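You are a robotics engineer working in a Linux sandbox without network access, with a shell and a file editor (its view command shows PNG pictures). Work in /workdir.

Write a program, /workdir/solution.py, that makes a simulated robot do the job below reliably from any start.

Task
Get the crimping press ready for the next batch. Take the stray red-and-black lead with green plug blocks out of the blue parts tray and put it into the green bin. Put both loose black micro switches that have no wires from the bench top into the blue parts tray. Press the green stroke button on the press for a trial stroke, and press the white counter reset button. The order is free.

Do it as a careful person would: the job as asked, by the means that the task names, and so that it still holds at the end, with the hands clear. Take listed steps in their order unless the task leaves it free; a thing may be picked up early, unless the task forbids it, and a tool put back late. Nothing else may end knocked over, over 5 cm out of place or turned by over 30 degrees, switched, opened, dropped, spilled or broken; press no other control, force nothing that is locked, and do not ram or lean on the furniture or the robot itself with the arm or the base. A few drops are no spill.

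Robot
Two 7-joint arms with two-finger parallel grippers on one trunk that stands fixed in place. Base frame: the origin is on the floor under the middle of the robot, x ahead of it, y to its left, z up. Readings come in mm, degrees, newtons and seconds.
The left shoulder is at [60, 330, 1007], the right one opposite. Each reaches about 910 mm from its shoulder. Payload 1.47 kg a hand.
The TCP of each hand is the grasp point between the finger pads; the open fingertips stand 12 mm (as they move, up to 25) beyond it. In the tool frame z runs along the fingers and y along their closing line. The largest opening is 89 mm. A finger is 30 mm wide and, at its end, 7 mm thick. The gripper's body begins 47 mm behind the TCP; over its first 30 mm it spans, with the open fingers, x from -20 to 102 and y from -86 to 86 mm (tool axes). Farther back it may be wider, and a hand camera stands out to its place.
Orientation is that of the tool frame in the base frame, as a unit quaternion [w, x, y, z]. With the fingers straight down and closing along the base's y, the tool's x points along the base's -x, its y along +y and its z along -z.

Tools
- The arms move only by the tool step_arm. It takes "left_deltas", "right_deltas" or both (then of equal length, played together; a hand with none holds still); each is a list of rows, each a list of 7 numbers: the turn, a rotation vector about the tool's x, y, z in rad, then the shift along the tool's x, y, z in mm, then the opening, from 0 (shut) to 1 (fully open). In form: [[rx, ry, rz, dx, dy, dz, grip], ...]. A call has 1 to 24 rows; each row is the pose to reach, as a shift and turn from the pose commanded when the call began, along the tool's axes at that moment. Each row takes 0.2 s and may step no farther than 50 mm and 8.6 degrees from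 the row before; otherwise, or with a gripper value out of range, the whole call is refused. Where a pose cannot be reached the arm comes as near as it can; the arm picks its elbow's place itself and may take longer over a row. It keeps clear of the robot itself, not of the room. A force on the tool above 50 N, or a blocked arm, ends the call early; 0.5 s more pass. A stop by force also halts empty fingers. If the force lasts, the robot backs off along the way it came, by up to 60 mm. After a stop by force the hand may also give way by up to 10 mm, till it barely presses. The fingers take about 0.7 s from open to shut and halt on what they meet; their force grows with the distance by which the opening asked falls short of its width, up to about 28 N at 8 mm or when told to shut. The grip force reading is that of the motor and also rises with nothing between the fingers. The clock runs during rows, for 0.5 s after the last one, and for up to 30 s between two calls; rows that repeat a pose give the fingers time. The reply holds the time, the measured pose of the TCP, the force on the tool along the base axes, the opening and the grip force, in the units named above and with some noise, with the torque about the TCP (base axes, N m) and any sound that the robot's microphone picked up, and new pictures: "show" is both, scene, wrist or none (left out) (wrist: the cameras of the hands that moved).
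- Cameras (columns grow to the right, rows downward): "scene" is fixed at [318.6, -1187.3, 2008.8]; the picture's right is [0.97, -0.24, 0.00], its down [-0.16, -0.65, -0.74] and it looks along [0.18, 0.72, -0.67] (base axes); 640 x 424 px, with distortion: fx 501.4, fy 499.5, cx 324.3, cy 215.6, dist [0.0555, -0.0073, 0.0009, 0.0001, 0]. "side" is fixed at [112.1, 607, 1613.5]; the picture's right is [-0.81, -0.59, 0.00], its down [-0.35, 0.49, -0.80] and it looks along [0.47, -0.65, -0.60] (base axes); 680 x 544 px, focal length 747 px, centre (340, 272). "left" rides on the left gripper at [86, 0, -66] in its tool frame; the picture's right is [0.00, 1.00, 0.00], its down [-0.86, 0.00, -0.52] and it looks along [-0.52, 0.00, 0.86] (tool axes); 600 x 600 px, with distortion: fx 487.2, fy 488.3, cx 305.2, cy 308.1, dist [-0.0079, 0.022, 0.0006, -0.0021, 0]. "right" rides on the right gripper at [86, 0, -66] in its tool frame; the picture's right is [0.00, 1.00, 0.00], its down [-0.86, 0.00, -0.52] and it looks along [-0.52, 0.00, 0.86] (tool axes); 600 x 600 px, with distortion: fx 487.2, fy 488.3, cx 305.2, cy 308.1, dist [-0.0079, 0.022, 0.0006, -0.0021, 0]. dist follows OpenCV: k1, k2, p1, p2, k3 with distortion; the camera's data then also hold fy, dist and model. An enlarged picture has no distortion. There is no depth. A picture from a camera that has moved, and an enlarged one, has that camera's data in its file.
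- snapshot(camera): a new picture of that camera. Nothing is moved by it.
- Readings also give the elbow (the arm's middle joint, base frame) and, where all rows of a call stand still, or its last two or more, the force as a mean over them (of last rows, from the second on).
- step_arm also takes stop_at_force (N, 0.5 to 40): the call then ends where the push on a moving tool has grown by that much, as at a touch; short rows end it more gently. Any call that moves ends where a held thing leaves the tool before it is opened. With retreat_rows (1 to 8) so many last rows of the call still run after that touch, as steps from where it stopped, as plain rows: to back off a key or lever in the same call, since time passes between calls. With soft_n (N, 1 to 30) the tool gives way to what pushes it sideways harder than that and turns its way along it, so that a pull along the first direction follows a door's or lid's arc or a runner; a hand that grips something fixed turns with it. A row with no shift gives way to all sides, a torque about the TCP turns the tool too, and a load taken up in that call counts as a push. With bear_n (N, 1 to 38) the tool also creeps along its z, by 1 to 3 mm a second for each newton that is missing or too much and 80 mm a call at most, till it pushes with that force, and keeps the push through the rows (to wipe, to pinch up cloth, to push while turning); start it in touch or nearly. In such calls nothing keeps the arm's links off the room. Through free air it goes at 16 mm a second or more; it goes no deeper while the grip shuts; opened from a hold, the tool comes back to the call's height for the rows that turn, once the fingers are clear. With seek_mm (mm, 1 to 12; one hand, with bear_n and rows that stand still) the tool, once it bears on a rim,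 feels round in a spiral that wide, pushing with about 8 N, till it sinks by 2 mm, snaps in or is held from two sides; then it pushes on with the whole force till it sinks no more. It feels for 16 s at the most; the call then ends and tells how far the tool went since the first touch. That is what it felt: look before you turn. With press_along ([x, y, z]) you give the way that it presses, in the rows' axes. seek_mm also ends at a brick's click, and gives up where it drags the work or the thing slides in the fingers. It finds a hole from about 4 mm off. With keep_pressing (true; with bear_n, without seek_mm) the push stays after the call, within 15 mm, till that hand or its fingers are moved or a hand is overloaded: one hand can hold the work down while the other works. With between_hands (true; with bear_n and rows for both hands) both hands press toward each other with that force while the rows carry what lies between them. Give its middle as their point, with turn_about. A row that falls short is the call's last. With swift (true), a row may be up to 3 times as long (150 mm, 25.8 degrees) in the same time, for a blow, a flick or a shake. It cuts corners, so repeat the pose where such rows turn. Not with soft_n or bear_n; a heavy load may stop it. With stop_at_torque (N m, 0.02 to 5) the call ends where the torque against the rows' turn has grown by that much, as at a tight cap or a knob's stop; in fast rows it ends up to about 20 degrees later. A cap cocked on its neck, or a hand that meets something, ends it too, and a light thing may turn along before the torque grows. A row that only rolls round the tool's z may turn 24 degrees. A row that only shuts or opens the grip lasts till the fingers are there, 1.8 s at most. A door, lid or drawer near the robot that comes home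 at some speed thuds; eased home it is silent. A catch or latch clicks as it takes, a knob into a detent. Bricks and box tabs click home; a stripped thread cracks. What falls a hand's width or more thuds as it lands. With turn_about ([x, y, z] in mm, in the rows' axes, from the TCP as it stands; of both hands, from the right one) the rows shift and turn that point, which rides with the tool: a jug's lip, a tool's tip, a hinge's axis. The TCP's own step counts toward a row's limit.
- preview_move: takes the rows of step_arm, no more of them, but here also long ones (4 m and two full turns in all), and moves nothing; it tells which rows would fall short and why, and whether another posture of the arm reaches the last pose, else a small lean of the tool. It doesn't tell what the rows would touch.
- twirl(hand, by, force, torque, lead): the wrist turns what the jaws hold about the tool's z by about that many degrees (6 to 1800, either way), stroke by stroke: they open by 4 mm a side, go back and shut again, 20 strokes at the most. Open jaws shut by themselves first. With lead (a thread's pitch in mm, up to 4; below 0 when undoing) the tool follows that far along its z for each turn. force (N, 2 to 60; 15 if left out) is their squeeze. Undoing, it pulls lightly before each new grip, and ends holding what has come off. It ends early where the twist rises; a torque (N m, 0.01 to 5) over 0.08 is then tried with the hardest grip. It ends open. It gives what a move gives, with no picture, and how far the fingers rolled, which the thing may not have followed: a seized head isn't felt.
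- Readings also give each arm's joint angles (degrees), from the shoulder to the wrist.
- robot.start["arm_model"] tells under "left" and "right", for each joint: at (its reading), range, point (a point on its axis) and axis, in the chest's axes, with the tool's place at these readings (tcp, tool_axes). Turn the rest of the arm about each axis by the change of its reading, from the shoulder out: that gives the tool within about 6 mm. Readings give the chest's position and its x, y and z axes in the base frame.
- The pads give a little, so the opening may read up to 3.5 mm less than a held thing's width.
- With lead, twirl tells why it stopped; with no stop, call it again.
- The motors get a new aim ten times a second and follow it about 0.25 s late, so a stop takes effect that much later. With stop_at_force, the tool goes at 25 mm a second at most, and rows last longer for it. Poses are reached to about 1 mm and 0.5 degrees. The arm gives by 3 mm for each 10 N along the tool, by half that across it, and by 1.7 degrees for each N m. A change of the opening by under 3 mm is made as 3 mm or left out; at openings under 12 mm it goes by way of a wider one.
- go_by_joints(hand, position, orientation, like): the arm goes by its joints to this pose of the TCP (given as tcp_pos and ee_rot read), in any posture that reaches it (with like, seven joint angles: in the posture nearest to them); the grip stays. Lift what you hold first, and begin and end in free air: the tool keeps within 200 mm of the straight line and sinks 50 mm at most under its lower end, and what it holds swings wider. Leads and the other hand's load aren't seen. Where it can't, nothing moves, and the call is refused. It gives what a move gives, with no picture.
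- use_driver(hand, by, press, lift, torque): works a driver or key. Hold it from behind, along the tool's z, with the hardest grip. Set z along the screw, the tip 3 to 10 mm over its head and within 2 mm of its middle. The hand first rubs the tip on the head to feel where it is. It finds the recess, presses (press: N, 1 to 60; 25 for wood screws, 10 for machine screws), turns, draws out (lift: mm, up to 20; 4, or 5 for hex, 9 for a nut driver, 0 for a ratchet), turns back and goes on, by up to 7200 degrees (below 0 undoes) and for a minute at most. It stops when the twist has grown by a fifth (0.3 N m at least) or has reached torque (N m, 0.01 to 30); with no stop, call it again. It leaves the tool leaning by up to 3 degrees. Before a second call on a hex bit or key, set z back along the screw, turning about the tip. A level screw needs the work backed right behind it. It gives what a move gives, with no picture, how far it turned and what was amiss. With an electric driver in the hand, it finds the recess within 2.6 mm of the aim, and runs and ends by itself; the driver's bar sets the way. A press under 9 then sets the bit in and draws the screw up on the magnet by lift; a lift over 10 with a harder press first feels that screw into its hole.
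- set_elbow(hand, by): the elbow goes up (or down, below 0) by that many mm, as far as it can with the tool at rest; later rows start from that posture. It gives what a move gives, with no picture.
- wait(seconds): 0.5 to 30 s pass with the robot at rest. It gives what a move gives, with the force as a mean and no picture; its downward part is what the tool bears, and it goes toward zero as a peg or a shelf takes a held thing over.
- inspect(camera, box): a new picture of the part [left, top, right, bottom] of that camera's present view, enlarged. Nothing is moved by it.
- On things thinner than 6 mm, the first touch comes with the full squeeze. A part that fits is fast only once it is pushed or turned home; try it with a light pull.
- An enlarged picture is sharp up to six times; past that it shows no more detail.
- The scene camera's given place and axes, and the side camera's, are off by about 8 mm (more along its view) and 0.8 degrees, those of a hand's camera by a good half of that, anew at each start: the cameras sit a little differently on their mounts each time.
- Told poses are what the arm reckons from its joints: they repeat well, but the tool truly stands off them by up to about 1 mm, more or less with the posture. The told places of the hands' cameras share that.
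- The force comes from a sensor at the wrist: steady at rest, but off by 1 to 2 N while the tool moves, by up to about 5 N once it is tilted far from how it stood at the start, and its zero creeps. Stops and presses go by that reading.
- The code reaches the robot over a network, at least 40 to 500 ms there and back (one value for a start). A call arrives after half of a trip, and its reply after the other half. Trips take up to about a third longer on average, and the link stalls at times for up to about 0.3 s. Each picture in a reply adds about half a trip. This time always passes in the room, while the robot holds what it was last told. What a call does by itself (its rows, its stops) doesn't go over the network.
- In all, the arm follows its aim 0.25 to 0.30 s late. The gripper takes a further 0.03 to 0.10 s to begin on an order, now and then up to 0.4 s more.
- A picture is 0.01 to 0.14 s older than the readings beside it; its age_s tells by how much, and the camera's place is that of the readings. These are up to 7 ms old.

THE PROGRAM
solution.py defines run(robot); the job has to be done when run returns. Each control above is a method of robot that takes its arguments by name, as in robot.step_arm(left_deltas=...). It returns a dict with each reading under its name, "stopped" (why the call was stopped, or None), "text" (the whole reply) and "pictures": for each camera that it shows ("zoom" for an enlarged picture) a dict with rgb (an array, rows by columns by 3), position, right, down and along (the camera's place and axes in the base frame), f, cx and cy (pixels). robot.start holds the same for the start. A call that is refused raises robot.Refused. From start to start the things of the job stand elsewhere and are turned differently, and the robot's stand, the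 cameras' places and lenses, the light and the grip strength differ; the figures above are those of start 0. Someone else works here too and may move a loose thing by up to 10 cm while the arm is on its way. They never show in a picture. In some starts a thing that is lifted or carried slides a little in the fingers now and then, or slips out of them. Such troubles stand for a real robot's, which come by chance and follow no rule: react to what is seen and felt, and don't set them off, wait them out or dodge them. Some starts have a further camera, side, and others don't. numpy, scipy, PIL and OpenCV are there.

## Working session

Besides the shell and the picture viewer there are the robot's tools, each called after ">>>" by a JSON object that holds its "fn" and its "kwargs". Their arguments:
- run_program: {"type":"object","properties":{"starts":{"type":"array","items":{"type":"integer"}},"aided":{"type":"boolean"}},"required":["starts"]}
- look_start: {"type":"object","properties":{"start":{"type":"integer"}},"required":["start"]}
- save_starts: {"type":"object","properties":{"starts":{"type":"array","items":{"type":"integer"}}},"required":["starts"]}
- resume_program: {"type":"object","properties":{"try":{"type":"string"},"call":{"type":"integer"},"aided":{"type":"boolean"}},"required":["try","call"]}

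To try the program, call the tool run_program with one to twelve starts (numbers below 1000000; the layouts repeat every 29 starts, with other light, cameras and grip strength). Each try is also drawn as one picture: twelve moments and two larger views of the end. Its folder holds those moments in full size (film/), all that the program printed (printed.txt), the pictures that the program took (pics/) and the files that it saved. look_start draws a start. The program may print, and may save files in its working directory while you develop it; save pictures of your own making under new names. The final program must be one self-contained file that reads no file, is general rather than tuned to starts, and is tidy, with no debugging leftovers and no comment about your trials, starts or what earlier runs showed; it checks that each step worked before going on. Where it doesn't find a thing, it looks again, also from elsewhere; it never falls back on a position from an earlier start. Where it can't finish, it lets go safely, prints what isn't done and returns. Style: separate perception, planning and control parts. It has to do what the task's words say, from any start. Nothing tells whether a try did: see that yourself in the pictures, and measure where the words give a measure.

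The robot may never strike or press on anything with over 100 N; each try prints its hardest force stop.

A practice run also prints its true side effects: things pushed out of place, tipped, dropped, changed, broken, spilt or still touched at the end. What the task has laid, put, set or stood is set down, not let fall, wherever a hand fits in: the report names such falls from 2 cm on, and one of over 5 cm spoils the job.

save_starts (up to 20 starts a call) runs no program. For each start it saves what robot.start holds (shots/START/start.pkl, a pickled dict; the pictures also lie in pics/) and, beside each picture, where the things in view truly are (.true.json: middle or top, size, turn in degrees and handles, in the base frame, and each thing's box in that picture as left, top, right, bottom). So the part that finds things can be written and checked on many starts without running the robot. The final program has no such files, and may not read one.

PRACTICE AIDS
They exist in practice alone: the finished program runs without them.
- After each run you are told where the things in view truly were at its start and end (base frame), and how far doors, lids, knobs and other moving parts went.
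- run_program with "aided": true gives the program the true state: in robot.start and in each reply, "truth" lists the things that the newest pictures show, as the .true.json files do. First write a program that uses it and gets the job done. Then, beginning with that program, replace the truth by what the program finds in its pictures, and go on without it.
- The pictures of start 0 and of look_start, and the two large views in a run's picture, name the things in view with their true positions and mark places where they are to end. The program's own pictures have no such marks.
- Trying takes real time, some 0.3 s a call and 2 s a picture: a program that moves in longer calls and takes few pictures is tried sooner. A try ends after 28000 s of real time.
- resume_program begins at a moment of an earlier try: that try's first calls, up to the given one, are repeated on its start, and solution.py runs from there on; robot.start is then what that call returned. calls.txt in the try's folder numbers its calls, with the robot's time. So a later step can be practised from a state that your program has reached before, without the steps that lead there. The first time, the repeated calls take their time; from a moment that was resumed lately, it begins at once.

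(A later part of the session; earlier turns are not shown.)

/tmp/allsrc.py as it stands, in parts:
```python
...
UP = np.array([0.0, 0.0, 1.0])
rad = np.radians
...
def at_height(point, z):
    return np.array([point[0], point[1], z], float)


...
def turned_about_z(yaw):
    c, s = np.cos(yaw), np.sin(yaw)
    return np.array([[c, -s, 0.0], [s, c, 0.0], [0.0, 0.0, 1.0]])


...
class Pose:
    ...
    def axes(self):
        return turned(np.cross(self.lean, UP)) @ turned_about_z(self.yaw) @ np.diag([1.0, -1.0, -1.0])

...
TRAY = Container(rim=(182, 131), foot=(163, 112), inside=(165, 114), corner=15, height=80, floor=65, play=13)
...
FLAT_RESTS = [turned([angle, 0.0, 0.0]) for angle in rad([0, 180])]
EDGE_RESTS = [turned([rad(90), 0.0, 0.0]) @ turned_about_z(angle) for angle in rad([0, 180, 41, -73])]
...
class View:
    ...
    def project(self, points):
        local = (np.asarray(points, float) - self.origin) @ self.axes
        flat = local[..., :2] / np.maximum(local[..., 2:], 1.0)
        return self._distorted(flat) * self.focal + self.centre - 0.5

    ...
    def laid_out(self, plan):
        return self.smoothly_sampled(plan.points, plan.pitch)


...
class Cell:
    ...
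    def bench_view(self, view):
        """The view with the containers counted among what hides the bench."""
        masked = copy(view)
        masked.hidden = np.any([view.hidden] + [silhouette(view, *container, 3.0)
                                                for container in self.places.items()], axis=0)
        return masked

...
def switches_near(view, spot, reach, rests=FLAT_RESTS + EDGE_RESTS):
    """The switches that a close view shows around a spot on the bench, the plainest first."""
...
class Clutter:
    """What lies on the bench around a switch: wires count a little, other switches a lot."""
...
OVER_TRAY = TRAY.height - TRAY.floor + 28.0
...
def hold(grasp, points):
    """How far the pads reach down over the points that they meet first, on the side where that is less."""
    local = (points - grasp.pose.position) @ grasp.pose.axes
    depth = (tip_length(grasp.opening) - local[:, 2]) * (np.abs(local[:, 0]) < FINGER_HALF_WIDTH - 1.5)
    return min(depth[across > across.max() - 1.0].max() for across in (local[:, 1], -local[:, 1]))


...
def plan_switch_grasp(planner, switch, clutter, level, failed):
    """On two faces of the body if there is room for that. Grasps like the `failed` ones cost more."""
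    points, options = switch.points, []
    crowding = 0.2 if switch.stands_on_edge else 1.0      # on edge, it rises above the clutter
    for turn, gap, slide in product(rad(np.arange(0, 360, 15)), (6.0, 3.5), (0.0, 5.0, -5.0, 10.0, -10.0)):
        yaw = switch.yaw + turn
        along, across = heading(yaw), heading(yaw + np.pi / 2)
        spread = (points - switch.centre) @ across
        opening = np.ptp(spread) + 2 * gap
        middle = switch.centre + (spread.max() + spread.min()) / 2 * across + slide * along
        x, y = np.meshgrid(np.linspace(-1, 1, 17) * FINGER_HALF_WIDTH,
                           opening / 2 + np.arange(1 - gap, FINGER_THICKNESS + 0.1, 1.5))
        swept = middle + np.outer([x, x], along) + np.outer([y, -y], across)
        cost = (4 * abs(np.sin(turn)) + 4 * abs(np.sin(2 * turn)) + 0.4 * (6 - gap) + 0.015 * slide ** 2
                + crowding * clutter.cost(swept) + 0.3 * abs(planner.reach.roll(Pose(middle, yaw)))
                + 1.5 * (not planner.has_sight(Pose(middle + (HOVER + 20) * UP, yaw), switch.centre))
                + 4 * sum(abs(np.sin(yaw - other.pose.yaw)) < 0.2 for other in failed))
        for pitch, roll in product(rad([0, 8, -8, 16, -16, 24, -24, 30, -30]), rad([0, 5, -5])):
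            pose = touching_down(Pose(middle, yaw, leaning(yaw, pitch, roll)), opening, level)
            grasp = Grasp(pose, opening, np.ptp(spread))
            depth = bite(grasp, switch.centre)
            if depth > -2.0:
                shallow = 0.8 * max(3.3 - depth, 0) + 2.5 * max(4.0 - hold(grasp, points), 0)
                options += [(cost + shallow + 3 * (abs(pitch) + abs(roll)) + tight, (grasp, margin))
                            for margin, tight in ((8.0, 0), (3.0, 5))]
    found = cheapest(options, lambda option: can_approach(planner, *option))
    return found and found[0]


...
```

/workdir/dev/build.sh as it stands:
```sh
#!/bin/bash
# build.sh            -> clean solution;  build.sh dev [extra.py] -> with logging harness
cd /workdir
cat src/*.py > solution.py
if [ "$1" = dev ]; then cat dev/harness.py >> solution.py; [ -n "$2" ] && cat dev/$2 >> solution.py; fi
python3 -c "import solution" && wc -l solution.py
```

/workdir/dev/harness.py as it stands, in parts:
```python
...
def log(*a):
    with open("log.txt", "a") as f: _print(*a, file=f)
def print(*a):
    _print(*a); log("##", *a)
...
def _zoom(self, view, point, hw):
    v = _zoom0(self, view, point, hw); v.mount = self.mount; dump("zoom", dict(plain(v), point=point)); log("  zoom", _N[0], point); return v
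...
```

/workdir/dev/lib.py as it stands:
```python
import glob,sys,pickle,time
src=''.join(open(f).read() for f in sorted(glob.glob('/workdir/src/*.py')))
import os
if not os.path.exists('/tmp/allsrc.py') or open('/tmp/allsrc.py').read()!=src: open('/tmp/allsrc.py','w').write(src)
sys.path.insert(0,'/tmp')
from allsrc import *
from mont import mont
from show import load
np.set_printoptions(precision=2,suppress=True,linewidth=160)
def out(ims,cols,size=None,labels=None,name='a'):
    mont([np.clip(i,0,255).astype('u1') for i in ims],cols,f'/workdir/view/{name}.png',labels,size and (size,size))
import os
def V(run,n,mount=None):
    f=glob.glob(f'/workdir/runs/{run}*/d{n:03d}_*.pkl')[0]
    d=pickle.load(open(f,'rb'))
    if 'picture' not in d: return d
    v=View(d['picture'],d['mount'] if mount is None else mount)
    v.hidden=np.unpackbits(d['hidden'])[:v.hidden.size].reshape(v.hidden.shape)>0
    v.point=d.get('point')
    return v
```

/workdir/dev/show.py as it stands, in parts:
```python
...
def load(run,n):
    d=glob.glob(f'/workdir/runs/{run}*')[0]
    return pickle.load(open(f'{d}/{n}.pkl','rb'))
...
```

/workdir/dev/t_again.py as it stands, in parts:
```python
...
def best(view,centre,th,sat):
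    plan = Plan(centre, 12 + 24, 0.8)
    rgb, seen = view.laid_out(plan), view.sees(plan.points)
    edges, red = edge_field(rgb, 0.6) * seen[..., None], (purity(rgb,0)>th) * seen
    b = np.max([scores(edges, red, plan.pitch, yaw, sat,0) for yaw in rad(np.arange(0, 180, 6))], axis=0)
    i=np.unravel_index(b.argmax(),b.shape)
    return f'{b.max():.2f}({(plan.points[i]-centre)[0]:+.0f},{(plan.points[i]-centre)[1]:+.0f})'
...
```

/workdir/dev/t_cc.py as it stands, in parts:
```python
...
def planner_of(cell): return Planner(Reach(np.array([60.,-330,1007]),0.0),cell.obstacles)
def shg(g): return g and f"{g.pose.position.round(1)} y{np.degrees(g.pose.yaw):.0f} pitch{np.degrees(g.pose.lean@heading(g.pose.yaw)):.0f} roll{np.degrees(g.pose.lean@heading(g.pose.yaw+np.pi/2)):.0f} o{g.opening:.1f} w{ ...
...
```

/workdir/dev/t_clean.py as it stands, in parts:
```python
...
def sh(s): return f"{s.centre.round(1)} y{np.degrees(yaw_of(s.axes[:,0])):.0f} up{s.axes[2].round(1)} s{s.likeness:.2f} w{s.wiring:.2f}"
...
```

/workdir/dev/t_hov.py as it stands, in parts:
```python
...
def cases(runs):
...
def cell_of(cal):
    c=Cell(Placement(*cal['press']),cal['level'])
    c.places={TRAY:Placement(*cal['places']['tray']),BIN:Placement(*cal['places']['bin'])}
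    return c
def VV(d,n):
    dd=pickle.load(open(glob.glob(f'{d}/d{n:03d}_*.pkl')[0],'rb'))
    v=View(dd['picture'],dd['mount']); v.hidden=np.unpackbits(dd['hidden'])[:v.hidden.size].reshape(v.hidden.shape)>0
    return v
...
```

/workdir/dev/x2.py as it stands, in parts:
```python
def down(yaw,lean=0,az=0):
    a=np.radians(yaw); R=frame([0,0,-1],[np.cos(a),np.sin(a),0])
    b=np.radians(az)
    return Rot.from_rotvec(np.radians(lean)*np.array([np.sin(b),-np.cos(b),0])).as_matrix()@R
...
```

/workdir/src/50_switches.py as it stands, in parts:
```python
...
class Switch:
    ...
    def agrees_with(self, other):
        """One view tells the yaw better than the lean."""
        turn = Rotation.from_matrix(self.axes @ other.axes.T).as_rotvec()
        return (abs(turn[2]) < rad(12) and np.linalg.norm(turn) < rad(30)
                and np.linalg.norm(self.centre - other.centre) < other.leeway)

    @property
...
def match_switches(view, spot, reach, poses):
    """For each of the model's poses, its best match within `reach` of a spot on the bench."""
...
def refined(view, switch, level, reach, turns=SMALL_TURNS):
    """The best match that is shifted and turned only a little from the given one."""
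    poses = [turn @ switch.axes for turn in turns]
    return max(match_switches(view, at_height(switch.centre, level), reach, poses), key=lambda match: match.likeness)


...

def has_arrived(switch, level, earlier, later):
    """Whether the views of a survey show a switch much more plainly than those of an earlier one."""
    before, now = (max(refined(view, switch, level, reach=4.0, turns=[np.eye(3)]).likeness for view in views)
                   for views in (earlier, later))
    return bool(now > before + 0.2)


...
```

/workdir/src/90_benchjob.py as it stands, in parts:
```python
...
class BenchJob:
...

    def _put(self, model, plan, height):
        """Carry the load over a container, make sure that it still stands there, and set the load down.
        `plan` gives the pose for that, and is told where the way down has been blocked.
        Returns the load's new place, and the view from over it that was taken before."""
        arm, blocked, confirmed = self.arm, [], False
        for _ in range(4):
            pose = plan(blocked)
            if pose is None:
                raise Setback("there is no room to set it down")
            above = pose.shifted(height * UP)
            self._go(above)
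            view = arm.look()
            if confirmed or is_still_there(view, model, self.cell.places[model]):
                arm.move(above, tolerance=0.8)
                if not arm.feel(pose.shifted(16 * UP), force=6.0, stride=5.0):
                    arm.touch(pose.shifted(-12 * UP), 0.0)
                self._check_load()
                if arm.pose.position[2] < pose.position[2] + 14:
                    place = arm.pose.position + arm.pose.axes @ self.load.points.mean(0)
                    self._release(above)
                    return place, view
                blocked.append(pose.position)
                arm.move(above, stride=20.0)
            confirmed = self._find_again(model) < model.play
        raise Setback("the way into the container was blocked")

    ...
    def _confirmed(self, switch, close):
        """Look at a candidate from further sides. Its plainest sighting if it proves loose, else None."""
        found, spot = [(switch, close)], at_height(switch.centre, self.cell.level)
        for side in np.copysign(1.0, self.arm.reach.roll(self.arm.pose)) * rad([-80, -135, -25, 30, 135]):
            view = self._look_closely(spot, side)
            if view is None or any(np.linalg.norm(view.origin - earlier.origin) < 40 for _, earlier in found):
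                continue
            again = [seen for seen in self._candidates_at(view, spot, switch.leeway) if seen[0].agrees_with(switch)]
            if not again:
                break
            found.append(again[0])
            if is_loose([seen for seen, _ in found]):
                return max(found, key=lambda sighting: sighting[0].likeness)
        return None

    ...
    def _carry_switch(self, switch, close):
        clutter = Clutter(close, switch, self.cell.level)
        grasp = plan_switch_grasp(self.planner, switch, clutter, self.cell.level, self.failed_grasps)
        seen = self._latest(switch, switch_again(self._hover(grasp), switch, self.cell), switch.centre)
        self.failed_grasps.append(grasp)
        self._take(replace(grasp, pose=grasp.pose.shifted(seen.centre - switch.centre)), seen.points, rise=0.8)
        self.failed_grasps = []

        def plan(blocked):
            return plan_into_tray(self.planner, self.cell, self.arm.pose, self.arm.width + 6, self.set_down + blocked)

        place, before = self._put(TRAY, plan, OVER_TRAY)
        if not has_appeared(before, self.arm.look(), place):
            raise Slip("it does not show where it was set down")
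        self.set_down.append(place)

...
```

```bash
cd /workdir/dev; cat > t_31.py <<'EOF'
from t_cc import *
from t_hov import VV,cell_of
D='/workdir/runs/031_start240'; cell=cell_of(pickle.load(open(sorted(glob.glob(D+'/d*_cal.pkl'))[0],'rb'))); level=cell.level
Q=at_height([436,0],level)
if __name__=='__main__':
    a=VV(D,163); x,y=a.project(Q+8*UP).astype(int)
    Z=[int(os.path.basename(f)[1:4]) for f in sorted(glob.glob(D+'/d*_zoom.pkl'))]; z=[n for n in Z if n<163][-2:]
    ims=[a.rgb[y-120:y+120,x-120:x+120]*1.5,VV(D,164).rgb[300:560,170:430]*1.8]+[VV(D,n).rgb*1.2 for n in z]
    v=cell.bench_view(VV(D,z[-1])); s=switches_near(v,Q,8)[0]; C=Clutter(v,s,level)
    im=v.laid_out(C.plan)*1.2; im[...,0]+=120*C.solid; ims.append(im); ims.append(np.dstack([C.wires*255]*3))
    print(z,sh(s)); out(ims,3,480,['hover','held',str(z[0]),str(z[1]),'solid','wires'])
EOF
python t_31.py; L=../runs/031_start240/log.txt; sed -n '150,175p' $L | grep -v "  r t" | cut -c1-250; python - <<'EOF'
import re
L=open('/workdir/runs/031_start240/log.txt').read().split('\n')[278:453]
print([l[7:] for l in L if l.startswith('  zoom')])
EOF
```

```text
[160, 162] [436.4   0.  752.3] y-93 up[-0.  -0.5 -0.8] s0.60 w0.02
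  look 29
> appeared_at [683.0, -46.8, 819.0]
> has_appeared 0.0s True
  look 30
  zoom 31 [439.5   1.  743.8]
> switches_near 5.5s [[433.5  -0.2 751.5] y-104 up[ 0. -0. -1.] s0.69 w0.00; [449.9   5.  747.1] y-88 up[ 0.  0. -1.] s0.42 w0.82]2
> has_arrived 0.2s False
> has_arrived 0.2s False
> untwist [-27. -34.  17. 114.  10.  98. -11.] [ -0. -31.   0. 115.   0.  97.   0.] [ 359.5 -330.5 1155.2] 
  look 32
  zoom 33 [433.5  -0.2 743.8]
> switches_near 3.1s [[435.9  -0.2 752.4] y-93 up[ 0. -1. -1.] s0.60 w0.02]1
> has_arrived 0.2s False
  look 34
['71 [406.5 -66.  743.8]', '72 [ 467.5 -107.   743.8]', '74 [371.5 124.  743.8]', '75 [483.5 117.  743.8]', '76 [453.5  94.  743.8]', '78 [494.5  55.  743.8]', '80 [ 344.5 -420.   743.8]', '82 [513.5  19.  743.8]', '84 [513.5   3.  743.8]', '87 [511.1  17.8 743.8]', '89 [511.1  17.8 743.8]', '91 [511.1  17.8 743.8]', '93 [ 741.5 -196.   743.8]', '95 [515.5  -6.  743.8]', '96 [432.5  62.  743.8]', '97 [439.5  10.  743.8]', '99 [388.5 133.  743.8]', '101 [ 662.5 -190.   743.8]', '103 [498.5  20.  743.8]', '105 [512.5   2.8 743.8]', '107 [422.5  45.  743.8]', '108 [452.5  34.  743.8]', '109 [468.5  63.  743.8]', '110 [505.5 126.  743.8]', '112 [ 697.5 -192.   743.8]', '114 [410.5  89.  743.8]', '116 [ 686.5 -328.   743.8]', '117 [ 764.5 -291.   743.8]', '118 [ 684.5 -292.   743.8]', '119 [ 741.5 -456.   743.8]', '120 [ 703.5 -448.   743.8]', '122 [ 699.1 -459.6  743.8]', '124 [ 669.5 -465.   743.8]', '126 [ 665.9 -462.6  743.8]']
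```

View /workdir/view/a.png

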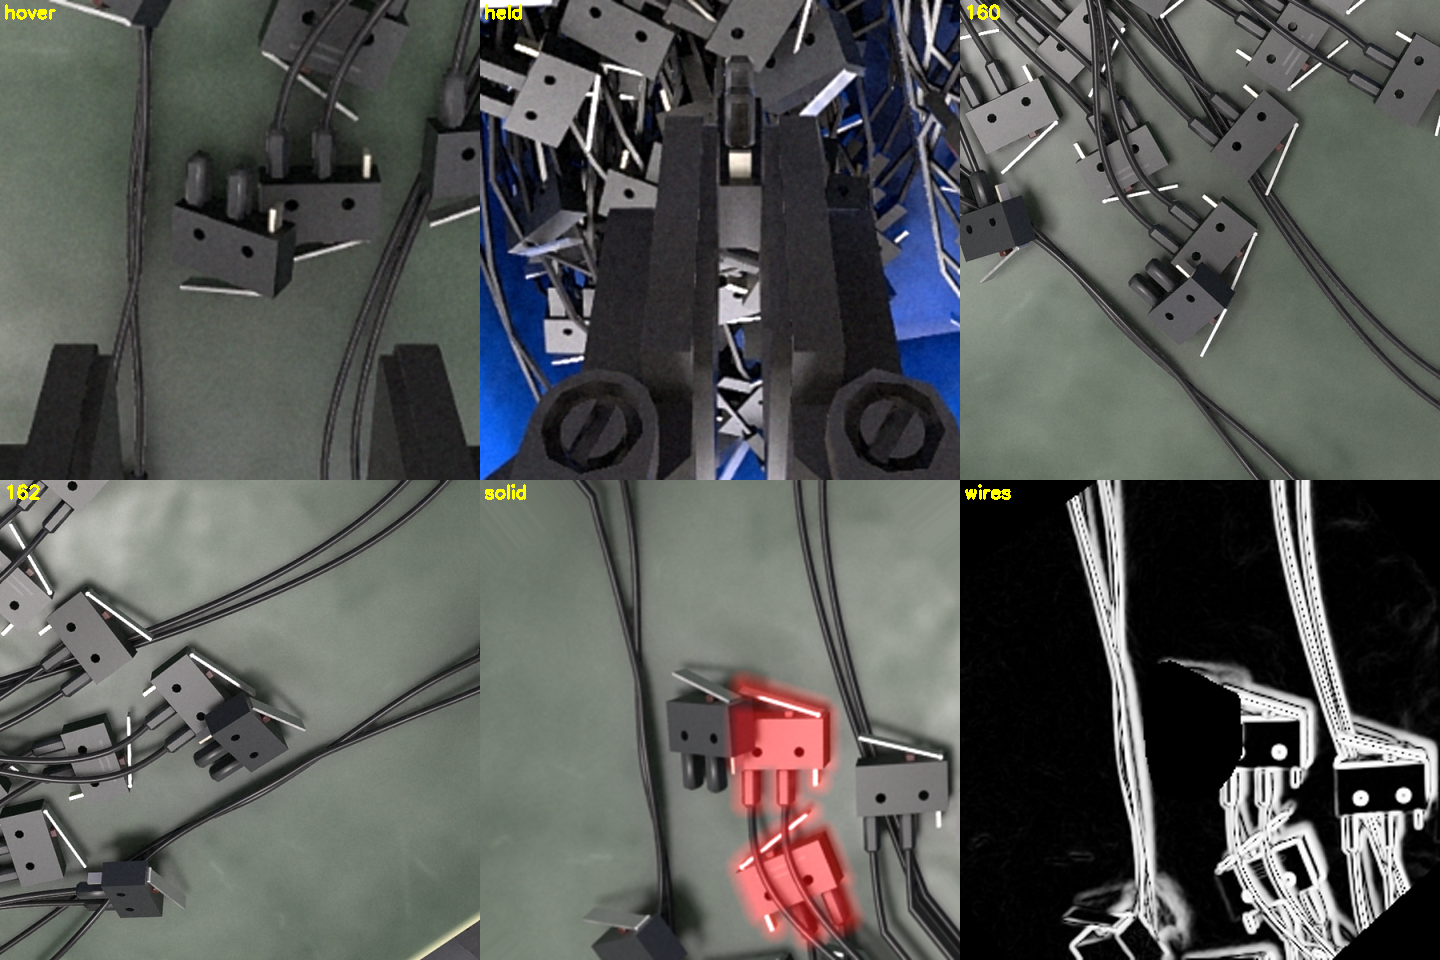

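```bash
cd /workdir; grep -A4 "zoom 97 " runs/031_start240/log.txt | cut -c1-300; python - <<'EOF'
def sub(f,a,b):
    s=open(f).read(); assert s.count(a)==1,(f,a); open(f,'w').write(s.replace(a,b))
f='src/50_switches.py'
sub(f,'''        """One view tells the yaw better than the lean."""
        turn = Rotation.from_matrix(self.axes @ other.axes.T).as_rotvec()
        return (abs(turn[2]) < rad(12) and np.linalg.norm(turn) < rad(30)
                and np.linalg.norm(self.centre - other.centre) < other.leeway)
''','''        """One view tells the yaw better than the lean. On edge, only set poses are tried, so they agree closely."""
        turn = Rotation.from_matrix(self.axes @ other.axes.T).as_rotvec()
        yaw, whole = rad((12, 30) if self.stands_on_edge else (20, 40))
        return (abs(turn[2]) < yaw and np.linalg.norm(turn) < whole
                and np.linalg.norm(self.centre - other.centre) < other.leeway)
''')
sub(f,'''def has_arrived(switch, level, earlier, later):
    """Whether the views of a survey show a switch much more plainly than those of an earlier one."""
    before, now = (max(refined(view, switch, level, reach=4.0, turns=[np.eye(3)]).likeness for view in views)
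                   for views in (earlier, later))
    return bool(now > before + 0.2)
''','''def likenesses(switch, level, views, reach):
    """How plainly each of some views shows a switch in the very same pose."""
    return [refined(view, switch, level, reach, turns=[np.eye(3)]).likeness for view in views]


def has_arrived(switch, level, earlier, later):
    """Whether the views of a survey show a switch much more plainly than those of an earlier one."""
    before, now = (max(likenesses(switch, level, views, reach=4.0)) for views in (earlier, later))
    return bool(now > before + 0.2)


def best_sighting(sightings, level):
    """Of (switch, view) pairs, the one whose pose fits all of the views best."""
    views = [view for _, view in sightings]
    return max(sightings, key=lambda sighting: sum(likenesses(sighting[0], level, views, sighting[0].leeway)))
''')
f='src/90_benchjob.py'
sub(f,'''                return max(found, key=lambda sighting: sighting[0].likeness)
''','''                return best_sighting(found, self.cell.level)
''')
sub(f,'''    def _put(self, model, plan, height):
        """Carry the load over a container, make sure that it still stands there, and set the load down.
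        `plan` gives the pose for that, and is told where the way down has been blocked.
''','''    def _put(self, model, plan, height, slack=14.0):
        """Carry the load over a container, make sure that it still stands there, and set the load down.
        `plan` gives the pose for that, and is told where the way down was blocked over `slack` short of it.
''')
sub(f,'pose.position[2] + 14:','pose.position[2] + slack:')
sub(f,'''self._put(TRAY, plan, OVER_TRAY)
''','''self._put(TRAY, plan, OVER_TRAY, slack=30.0)     # turned in the fingers, it may stick out
''')
EOF
cd dev; cat > t_31b.py <<'EOF'
from t_31 import *
v=cell.bench_view(VV(D,97)); spot=at_height([439.5,10],level)
print([sh(s) for s in switches_near(v,spot,20)]); print([sh(s) for s in switches_near(v,Q,8)])
poses=[turned_about_z(yaw)@rest for rest in FLAT_RESTS+EDGE_RESTS for yaw in rad(np.arange(0,360,6))]
print([sh(s) for s in sorted(match_switches(v,spot,20,poses),key=lambda m:-m.likeness)[:12]])
a=switches_near(cell.bench_view(VV(D,31)),Q,8)[0]; b=switches_near(cell.bench_view(VV(D,33)),Q,8)[0]
print(sh(a),sh(b),np.degrees(Rotation.from_matrix(a.axes@b.axes.T).as_rotvec()),b.agrees_with(a))
print(sh(best_sighting([(a,cell.bench_view(VV(D,31))),(b,cell.bench_view(VV(D,33)))],level)[0]))
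EOF
python t_31b.py
```

```text
  zoom 97 [439.5  10.  743.8]
> switches_near 3.7s [[450.7   4.4 747.1] y-90 up[ 0.  0. -1.] s0.65 w0.93]1
> has_arrived 0.2s False
  r t624 n1 [516.1 -74.8 999.3] y-55 l9 m0.8 [ 18   9  16 102 -12  70  93] F [ 0.2 -0.2  0. ] w88.7 e [ 146 -287 1289]  
  r t626 n5 [398.1  76.  998.9] y-35 l9 m1.2 [ 30  11  26 100 -14  71  96] F [ 0.1 -0.1 -0.1] w88.7 e [ 137 -258 1285]  
['[450.7   4.4 747.1] y-90 up[ 0.  0. -1.] s0.64 w0.93']
[]
['[451.1   4.4 747.1] y-90 up[ 0.  0. -1.] s0.64 w1.00', '[451.1   4.  747.1] y-84 up[ 0.  0. -1.] s0.49 w1.00', '[450.7   4.  747.1] y-96 up[ 0.  0. -1.] s0.47 w1.00', '[450.7   4.4 747. ] y-90 up[0. 0. 1.] s0.46 w1.00', '[451.1   4.  747. ] y-84 up[0. 0. 1.] s0.44 w1.00', '[451.1   3.6 747.1] y-78 up[ 0.  0. -1.] s0.41 w1.00', '[450.7   4.4 747. ] y-96 up[0. 0. 1.] s0.36 w1.00', '[447.5   3.6 747. ] y-78 up[0. 0. 1.] s0.34 w1.00', '[454.3   3.6 747.1] y-102 up[ 0.  0. -1.] s0.34 w1.00', '[449.9   1.2 747. ] y-72 up[0. 0. 1.] s0.32 w1.00', '[456.7   3.6 754. ] y-84 up[0. 1. 0.] s0.32 w1.00', '[458.3  30.  754. ] y-108 up[ 0. -1.  0.] s0.31 w1.00']
[433.6  -0.4 751.5] y-104 up[ 0.2 -0.3 -0.9] s0.68 w0.00 [436.    0.  752.3] y-93 up[-0.  -0.5 -0.8] s0.61 w0.02 [-13.36  19.54 -12.24] True
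[436.    0.  752.3] y-93 up[-0.  -0.5 -0.8] s0.61 w0.02
```

```bash
cd /workdir; python - <<'EOF'
def sub(f,a,b):
    s=open(f).read(); assert s.count(a)==1,(f,a); open(f,'w').write(s.replace(a,b))
sub('src/75_grasps.py','(6.0, 3.5), (0.0, 5.0, -5.0, 10.0, -10.0))','(6.0, 3.5), (0, 5, -5, 10, -10, 15, -15))')
EOF
cd dev; cat > t_31c.py <<'EOF'
from t_31 import *
import allsrc
v=cell.bench_view(VV(D,162)); s=switches_near(v,Q,8)[0]; C=Clutter(v,s,level); P=planner_of(cell)
c0=allsrc.cheapest
def spy(options,ok):
    seen=set()
    for c,(g,m) in sorted(options,key=lambda o:o[0])[:400]:
        k=round(np.degrees(g.pose.yaw))%180
        if k not in seen: seen.add(k); print(f'{c:.1f}',shg(g),f'hold {hold(g,s.points):.1f}')
    return c0(options,ok)
allsrc.cheapest=spy
print(sh(s)); print(shg(plan_switch_grasp(P,s,C,level,[])))
EOF
python t_31c.py; time python t_gr.py
```

```text
[436.4   0.  752.3] y-93 up[-0.  -0.5 -0.8] s0.60 w0.02
12.6 [436.4   0.  768.3] y85 pitch0 roll0 o32.9 w20.9 hold 5.9
12.6 [421.6   2.5 767.7] y-5 pitch0 roll0 o39.1 w27.1 hold 4.8
12.8 [421.1   0.4 767.8] y10 pitch0 roll0 o38.5 w26.5 hold 4.8
15.2 [434.3  -4.6 768. ] y70 pitch0 roll0 o35.9 w23.9 hold 5.9
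15.8 [436.4   0.  768.1] y100 pitch0 roll0 o34.6 w22.6 hold 5.5
16.7 [430.4   1.  767.7] y25 pitch0 roll0 o39.1 w27.1 hold 5.8
16.9 [432.3  -3.2 767.8] y55 pitch0 roll0 o38.8 w26.8 hold 5.8
17.5 [436.5   0.4 767.5] y-20 pitch0 roll0 o41.0 w29.0 hold 4.8
17.7 [430.9  -1.2 767.7] y40 pitch0 roll0 o39.9 w27.9 hold 5.8
[436.4   0.  768.3] y85 pitch0 roll0 o32.9 w20.9
0 [ 677.   -305.    753.25] [217.  67.   3.] turn -15 hold 6.5 bite 3.2 slide 10 clear 8 [ 686.1 -309.2  774.3] y333 pitch0 roll0 o35.2 w23.2
1 [528.   -50.   753.25] [375.  66.   3.] turn 0 hold 5.7 bite 1.7 slide 5 clear 20 [529.1 -48.7 776.6] y50 pitch8 roll0 o32.3 w20.3
4 [ 398.   -269.    753.25] [146. 101.   3.] turn 0 hold 4.9 bite -0.8 slide 9 clear 9 [ 393.4 -271.3  779.5] y27 pitch30 roll0 o32.3 w20.3
5 [ 537.   -194.    753.25] [173.  95.   3.] turn 0 hold 5.0 bite 1.0 slide 0 clear 13 [ 534.7 -191.7  776.6] y-45 pitch8 roll0 o32.3 w20.3
7 [ 430.   -361.    753.25] [ 113. -124.    3.] turn 0 hold 4.7 bite 0.0 slide -5 clear 13 [ 428.5 -359.5  778.1] y135 pitch-16 roll-0 o32.3 w20.3
14 [ 545.   -259.    753.25] [158.  74.   3.] turn -90 hold 3.6 bite -1.8 slide -5 clear 10 [ 542.1 -253.3  778.6] y106 pitch-24 roll-0 o38.9 w26.9
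15 [ 516.   -246.    753.25] [  51. -135.    3.] turn 0 hold 5.0 bite 1.0 slide -0 clear 11 [ 517.8 -243.2  776.6] y57 pitch-8 roll-0 o32.3 w20.3
16 [ 484.   -204.    753.25] [-163.  -18.    3.] turn 0 hold 5.6 bite 0.3 slide -9 clear 13 [ 484.6 -202.6  779.1] y65 pitch-24 roll-0 o32.3 w20.3
real	1m57.829s
user	1m57.913s
sys	0m0.061s
```

```bash
cd /workdir; sed -i 's/(6.0, 3.5), (0, 5, -5, 10, -10, 15, -15))/(6.0, 3.5), (0.0, 5.0, -5.0, 10.0, -10.0))/' src/75_grasps.py; for s in 207 246; do grep -A9 "plan_switch_grasp" runs/031_start$s/log.txt | cut -c1-170; done; dev/build.sh; diff backup/030/solution.py solution.py; awk 'length>120' solution.py; python -m pyflakes solution.py 2>&1 | head
```

```text
> plan_switch_grasp 1.6s [ 407.4 -195.   774.2] y20 lean[0. 0.] o32.3 w20.3
  r t220 n3 [ 438.1 -245.6 1004.4] y-59 l9 m0.3 [-10 -21  24 131   0  66  72] F [ 0.1  0.2 -0.4] w32.4 e [   4 -297 1298]  
  r t223 n13 [ 408.5 -195.5  834.3] y20 l0 m1.2 [  3  -6  18 147   3  38  -1] F [0.1 0.1 0.2] w32.4 e [  80 -312 1303]  
  look 25
> switch_again 0.0s [ 407.4 -194.2  752.8] y20 up[0. 0. 1.] s0.63 w1.00
  r t225 n3 [ 407.  -194.9  791.9] y20 l0 m0.9 [  3   2  18 149  -1  30   3] F [0.4 0.  0.1] w32.4 e [ 117 -311 1298]  
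  r t225 n1 [ 407.  -193.7  791.8] y20 l0 m0.8 [  3   2  18 149  -1  30   2] F [0.3 0.1 0.3] w32.4 e [ 117 -310 1298]  
  r t229 n24 [ 407.8 -193.5  775.3] y20 l0 m11.6 [  3   5  18 149  -4  26   4] F [ 0.7 -0.1  0.4] w32.4 e [ 134 -310 1295]  STOP
  r t231 n3 [ 407.8 -193.5  776.2] y20 l0 m0.1 [  3   5  18 149  -4  26   4] F [0.3 0.2 0.4] w32.4 e [ 133 -310 1295]  
  r t233 n8 [ 407.8 -193.6  776.2] y20 l0 m0.1 [  3   5  18 149  -4  26   4] F [0.4 0.1 0.4] w20.3 e [ 133 -310 1295]  
--
> plan_switch_grasp 2.2s [ 393.6 -273.6  779.1] y28 lean[26.5 14.1] o32.3 w20.3
  r t281 n3 [ 384.2 -333.  1003.3] y-70 l13 m0.4 [-50 -55  41 146  32  69  42] F [0.1 0.1 0. ] w32.0 e [ -56 -141 1206]  
  r t284 n12 [ 359.4 -330.2 1157.3] y-0 l0 m0.8 [-36 -35  22 114  13  99 -15] F [-0.8  0.  -0.7] w32.0 e [ -33 -240 1275]  
> untwist [-36. -35.  22. 114.  13.  99. -15.] [  0. -31.  -0. 114.   0.  97.   0.] [ 359.8 -330.2 1156.9] 
  r t289 n9 [ 367.4 -288.   831.1] y28 l30 m0.4 [  4 -26  13 174  81  11 -88] F [-0.1 -0.5 -0.2] w32.0 e [ -23 -325 1293]  
  look 34
> switch_again 0.1s [ 399.  -269.6  752.8] y-152 up[0. 0. 1.] s0.67 w1.00
  r t292 n3 [ 385.1 -276.4  794.8] y28 l30 m1.4 [   3   -8   15  162  118    8 -126] F [0. 0. 0.] w32.0 e [  68 -316 1304]  
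  r t292 n1 [ 386.7 -276.2  794.9] y28 l30 m0.3 [   3   -8   14  162  116    8 -125] F [-0.2 -0.1 -0.1] w32.0 e [  69 -317 1304]  
  r t296 n24 [ 394.5 -272.   779.4] y28 l30 m10.6 [   0   -2   15  158  127    9 -138] F [-0.2 -0.4  0.5] w32.0 e [ 100 -316 1302]  STOP
> plan_switch_grasp 3.2s [ 544.2 -253.6  786.8] y106 lean[  6.6 -23.1] o38.9 w26.9
  r t227 n3 [ 581.9 -305.1 1013.9] y-52 l9 m0.1 [  8   5  -2 105  -8  65  60] F [-0.1  0.  -0.1] w38.7 e [ 135 -322 1295]  
  r t228 n1 [ 581.9 -305.1 1013.9] y-52 l9 m0.0 [  8   5  -2 105  -8  65  60] F [ 0.   0.  -0.1] w38.7 e [ 135 -322 1295]  
  r t233 n22 [ 543.4 -239.6 1013.7] y87 l22 m0.8 [ 13   3   8 108 -24  72 -59] F [ 0.1 -0.1 -0.5] w38.7 e [ 123 -308 1297]  
  r t234 n3 [ 537.5 -229.9 1013.2] y106 l24 m0.7 [ 14   3   9 108 -26  74 -75] F [ 0.5 -0.2 -0.3] w38.7 e [ 125 -306 1297]  
  r t236 n4 [ 536.9 -229.   842.1] y106 l24 m1.3 [ 14  15   8 121 -34  51 -62] F [ 0.   0.2 -0.3] w38.7 e [ 183 -293 1276]  
  look 27
> switch_again 0.1s [ 541.9 -253.3  761.4] y10 up[0. 0. 1.] s0.47 w1.00
  r t237 n3 [ 537.6 -241.3  804.1] y106 l24 m1.3 [ 13  19   6 123 -37  46 -59] F [0.1 0.4 0. ] w39.3 e [ 201 -293 1267]  
  r t238 n1 [ 537.  -239.9  802.8] y106 l24 m0.8 [ 13  20   6 122 -38  46 -59] F [0.2 0.2 0. ] w38.7 e [ 202 -291 1266]  
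--
> plan_switch_grasp 1.4s [424.1 -91.7 783. ] y26 lean[0. 0.] o27.3 w20.3
  r t292 n3 [ 464.6 -135.6 1012.5] y-47 l9 m0.3 [  1  -8  27 118  -5  66  76] F [ 0.4 -0.1 -0.4] w27.6 e [  63 -306 1304]  
  r t295 n12 [424.1 -92.4 843.4] y26 l0 m0.8 [  6   5  27 134  -3  42   9] F [ 0.6 -0.4 -0.2] w27.6 e [ 128 -299 1295]  
  look 35
> switch_again 0.0s [426.5 -89.7 761.4] y26 up[0. 0. 1.] s0.63 w1.00
  r t296 n3 [426.4 -89.3 801.5] y26 l0 m0.6 [  8  11  25 135  -9  35  14] F [ 0.4  0.  -0.3] w27.6 e [ 160 -294 1285]  
  r t302 n24 [426.7 -89.9 775.4] y26 l0 m1.8 [  9  16  24 135 -12  31  16] F [ 0.4 -0.1 -0.2] w27.6 e [ 180 -290 1277]  STOP
  r t303 n3 [426.8 -89.8 776.4] y26 l0 m0.2 [  9  15  24 135 -12  31  16] F [ 0.3  0.  -0.3] w27.6 e [ 179 -290 1277]  
  r t309 n6 [426.8 -89.7 776.4] y26 l0 m0.1 [  9  15  24 135 -12  31  16] F [ 0.4  0.  -0.3] w20.4 e [ 179 -290 1277]  
  r t312 n8 [426.7 -90.1 790.4] y26 l0 m0.5 [  8  13  24 135 -10  33  15] F [ 0.4 -0.3 -0.3] w20.4 e [ 169 -292 1282]  
1949 solution.py
675c675,677
< LEANS = [turned(tilt * heading(way)) for tilt in rad([12, 24]) for way in rad(np.arange(0, 360, 45))]
---
> LEANS = [turned(tilt * heading(way)) @ turned_about_z(yaw)
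>          for tilt, way, yaw in product(rad([14, 28]), rad(np.arange(0, 360, 30)), rad([-10, 0, 10]))]
> NUDGES = [turned(rad(5) * way) for way in np.vstack([np.eye(3), -np.eye(3)])]
770c772
<         """One view tells the yaw better than the lean."""
---
>         """One view tells the yaw better than the lean. On edge, only set poses are tried, so they agree closely."""
772c774,775
<         return (abs(turn[2]) < rad(12) and np.linalg.norm(turn) < rad(30)
---
>         yaw, whole = rad((12, 30) if self.stands_on_edge else (20, 40))
>         return (abs(turn[2]) < yaw and np.linalg.norm(turn) < whole
829a833,843
> def leaning_match(view, flat, level):
>     """The best lean from a match on a face, turned on by small steps for as long as it gets plainer."""
>     switch = refined(view, flat, level, reach=5.0, turns=LEANS)
>     for _ in range(6):
>         nudged = refined(view, switch, level, reach=2.0, turns=NUDGES)
>         if nudged.likeness <= switch.likeness:
>             break
>         switch = nudged
>     return switch
> 
> 
831c845,846
<     """A rough match refined. A switch that lies on a face may lean on a wire or on another switch."""
---
>     """A rough match refined. A switch that lies on a face may lean on a wire or on another switch,
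>     and may then have been taken for one that lies on its other face."""
833c848
<     if plain.stands_on_edge:
---
>     if plain.stands_on_edge or plain.likeness > 0.68:
835,836c850,852
<     leaning = refined(view, refined(view, plain, level, reach=4.0, turns=LEANS), level, reach=2.0)
<     return leaning if leaning.likeness > plain.likeness + 0.06 else plain
---
>     leaning = max((leaning_match(view, replace(plain, axes=plain.axes @ face), level) for face in FLAT_RESTS),
>                   key=lambda match: match.likeness)
>     return leaning if leaning.likeness > plain.likeness + 0.08 else plain
850c866
< def switch_again(view, switch, level):
---
> def switch_again(view, switch, cell):
852,856c868,877
<     It is taken to be where it was if the view does not show enough of that place."""
<     if view.sees(switch.points[None]).mean() < 0.7:
<         return switch
<     again = refined(view, switch, level, reach=6.0)
<     return again if again.likeness > 0.35 else None
---
>     It is taken to be where it was if the view may not show enough of that place."""
>     again = refined(view, switch, cell.level, reach=6.0)
>     if again.likeness > 0.35:
>         return again
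>     return switch if cell.bench_view(view).sees(switch.points[None]).mean() < 0.8 else None
> 
> 
> def likenesses(switch, level, views, reach):
>     """How plainly each of some views shows a switch in the very same pose."""
>     return [refined(view, switch, level, reach, turns=[np.eye(3)]).likeness for view in views]
861,862c882
<     before, now = (max(refined(view, switch, level, reach=4.0, turns=[np.eye(3)]).likeness for view in views)
<                    for views in (earlier, later))
---
>     before, now = (max(likenesses(switch, level, views, reach=4.0)) for views in (earlier, later))
865a886,891
> def best_sighting(sightings, level):
>     """Of (switch, view) pairs, the one whose pose fits all of the views best."""
>     views = [view for _, view in sightings]
>     return max(sightings, key=lambda sighting: sum(likenesses(sighting[0], level, views, sighting[0].leeway)))
> 
> 
869,870c895,898
<                 for view, half_width in ((before, 11), (after, 8)))
<     return cv2.matchTemplate(old, new, cv2.TM_CCOEFF_NORMED).max() < 0.8
---
>                 for view, half_width in ((before, 17), (after, 14)))
>     _, _, _, (x, y) = cv2.minMaxLoc(cv2.matchTemplate(old, new, cv2.TM_CCOEFF_NORMED))
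>     change = new - old[y:y + len(new), x:x + len(new)]
>     return cv2.blur(np.abs(change - np.median(change)), (13, 13)).max() > 0.42
1134,1135c1162,1163
<     def has_sight(self, pose, target):
<         """Whether nothing stands between the hand's camera and the things around a target."""
---
>     def obstruction(self, pose, target):
>         """How far obstacles stand between the hand's camera and the things around a target: 0 to 1."""
1137c1165,1168
<         return distance_to(self.obstacles, line).min() > 18
---
>         return np.clip(1 - distance_to(self.obstacles, line).min() / 18, 0.0, 1.0)
> 
>     def has_sight(self, pose, target):
>         return self.obstruction(pose, target) == 0
1147,1148c1178,1179
<                 blocked = not self.has_sight(pose, target)
<                 options.append((abs(turn) + 2 * abs(nod) + 2 * stretch + 2 * (1 - scale) + 3 * blocked, pose))
---
>                 hidden = self.obstruction(pose, target)
>                 options.append((abs(turn) + 2 * (abs(nod) + stretch + 1 - scale) + 3 * (hidden > 0) + 6 * hidden, pose))
1194a1226,1232
> def hold(grasp, points):
>     """How far the pads reach down over the points that they meet first, on the side where that is less."""
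>     local = (points - grasp.pose.position) @ grasp.pose.axes
>     depth = (tip_length(grasp.opening) - local[:, 2]) * (np.abs(local[:, 0]) < FINGER_HALF_WIDTH - 1.5)
>     return min(depth[across > across.max() - 1.0].max() for across in (local[:, 1], -local[:, 1]))
> 
> 
1249c1287
<         for pitch, roll in product(rad([0, 8, -8, 16, -16, 24, -24]), rad([0, 5, -5])):
---
>         for pitch, roll in product(rad([0, 8, -8, 16, -16, 24, -24, 30, -30]), rad([0, 5, -5])):
1253,1256c1291,1296
<             if depth > -0.7:
<                 options.append((cost - 0.8 * min(depth, 3.3) + 3 * abs(pitch) + 3 * abs(roll), grasp))
<     grasps = (cheapest(options, lambda grasp: can_approach(planner, grasp, margin)) for margin in (8.0, 3.0))
<     return next(filter(None, grasps), None)
---
>             if depth > -2.0:
>                 shallow = 0.8 * max(3.3 - depth, 0) + 2.5 * max(4.0 - hold(grasp, points), 0)
>                 options += [(cost + shallow + 3 * (abs(pitch) + abs(roll)) + tight, (grasp, margin))
>                             for margin, tight in ((8.0, 0), (3.0, 5))]
>     found = cheapest(options, lambda option: can_approach(planner, *option))
>     return found and found[0]
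1662c1702
<     def _put(self, model, plan, height):
---
>     def _put(self, model, plan, height, slack=14.0):
1664c1704
<         `plan` gives the pose for that, and is told where the way down has been blocked.
---
>         `plan` gives the pose for that, and is told where the way down was blocked over `slack` short of it.
1679c1719
<                 if arm.pose.position[2] < pose.position[2] + 14:
---
>                 if arm.pose.position[2] < pose.position[2] + slack:
1810c1850
<             if view is None:
---
>             if view is None or any(np.linalg.norm(view.origin - earlier.origin) < 40 for _, earlier in found):
1817c1857
<                 return max(found, key=lambda sighting: sighting[0].likeness)
---
>                 return best_sighting(found, self.cell.level)
1839,1840c1879
<         view = self.cell.bench_view(self._hover(grasp))
<         seen = self._latest(switch, switch_again(view, switch, self.cell.level), switch.centre)
---
>         seen = self._latest(switch, switch_again(self._hover(grasp), switch, self.cell), switch.centre)
1848c1887
<         place, before = self._put(TRAY, plan, OVER_TRAY)
---
>         place, before = self._put(TRAY, plan, OVER_TRAY, slack=30.0)     # turned in the fingers, it may stick out
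1857c1896
<             if self.left_over_tray and self.empty_searches >= 2:
---
>             if self.left_over_tray and (self.empty_searches >= 2 or attempt == self.ATTEMPTS - 1):
python3.13: No module named pyflakes
```

```bash
cd /workdir; sed -i 's/again = refined(view, switch, cell.level, reach=6.0)/again = refined(view, switch, cell.level, reach=10.0)/' src/50_switches.py; cd dev; cat > t_31d.py <<'EOF'
from t_31 import *
s=switches_near(cell.bench_view(VV(D,182)),at_height([497,91],level),8)[0]; print(sh(s))
v=VV(D,185)
for r in (6,10,14): print(r,sh(refined(v,s,level,r)))
D='/workdir/runs/031_start246'; cell=cell_of(pickle.load(open(sorted(glob.glob(D+'/d*_cal.pkl'))[0],'rb'))); level=cell.level
s=switches_near(cell.bench_view(VV(D,26)),at_height([545,-259],level),8)[0]; print(sh(s))
for r in (6,10,14): print(r,sh(refined(VV(D,27),s,level,r)))
# all earlier hover views: does the wider reach pick another place?
import re
from t_hov import cases
n=0
for d,k,cal,l in cases(['012','017','02']):
    m=re.search(r'\[(.*?)\] y(\S+) up\[(.*?)\] s(\S+)',l)
    if not m: continue
    up=np.array(m[3].split(),float)
    if abs(up[2])<0.9 or abs(up[:2]).max()>0: continue
    c=np.array(m[1].split(),float); A=turned_about_z(rad(float(m[2])))@FLAT_RESTS[int(up[2]<0)]
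    a=refined(VV(d,k),Switch(c,A,1),cal['level'],10.); n+=1
    if np.linalg.norm((a.centre-c)[:2])>1.5: print(d,k,l[15:],'->',sh(a))
print(n)
EOF
python t_31d.py
```

```text
[497.4  91.  748.5] y153 up[-0.2  0.   1. ] s0.68 w0.03
6 [503.4  97.  748.5] y161 up[-0.2  0.   1. ] s0.08 w1.00
10 [507.4  95.  748.5] y155 up[-0.2  0.   1. ] s0.13 w1.00
14 [511.4  94.2 748.5] y153 up[-0.2  0.   1. ] s0.35 w1.00
[ 547.  -259.4  761.4] y16 up[0. 0. 1.] s0.79 w0.00
6 [ 542.2 -253.4  761.4] y12 up[0. 0. 1.] s0.45 w1.00
10 [ 542.2 -252.2  761.4] y16 up[0. 0. 1.] s0.61 w1.00
14 [ 542.2 -252.2  761.4] y16 up[0. 0. 1.] s0.61 w1.00
/workdir/runs/012_start132 28 0.0s [428.4 -32.6 756.4] y-96 up[0. 0. 1.] s0.76 w0.01 -> [426.8 -29.8 756.4] y-96 up[0. 0. 1.] s0.62 w1.00
/workdir/runs/017_start152 25 0.0s [ 499.2 -145.5  751.1] y-152 up[0. 0. 1.] s0.69 w0.01 -> [ 497.6 -145.1  751.1] y-152 up[0. 0. 1.] s0.53 w1.00
/workdir/runs/024_start2 19 0.1s [ 527.9 -219.7  756. ] y-127 up[-0. -0.  1.] s0.73 w1.00 -> [ 525.9 -218.1  751.8] y-125 up[0. 0. 1.] s0.53 w1.00
/workdir/runs/025_start21 136 0.0s [526.9 -89.5 759.9] y-22 up[ 0.  0. -1.] s0.55 w1.00 -> [525.7 -91.5 757.6] y-22 up[ 0.  0. -1.] s0.42 w1.00
/workdir/runs/025_start22 47 0.1s [510.  -99.9 760.5] y39 up[ 0. -0.  1.] s0.43 w1.00 -> [506.  -95.9 756.2] y37 up[0. 0. 1.] s0.32 w1.00
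/workdir/runs/025_start5 53 0.0s [513.7 143.3 752.3] y-2 up[-0.  0.  1.] s0.54 w1.00 -> [512.1 142.9 750.1] y4 up[0. 0. 1.] s0.46 w1.00
/workdir/runs/029_start8 45 0.1s [462.8  59.3 759. ] y33 up[ 0.  0. -1.] s0.36 w1.00 -> [459.2  60.1 757.1] y29 up[ 0.  0. -1.] s0.45 w1.00
83
```

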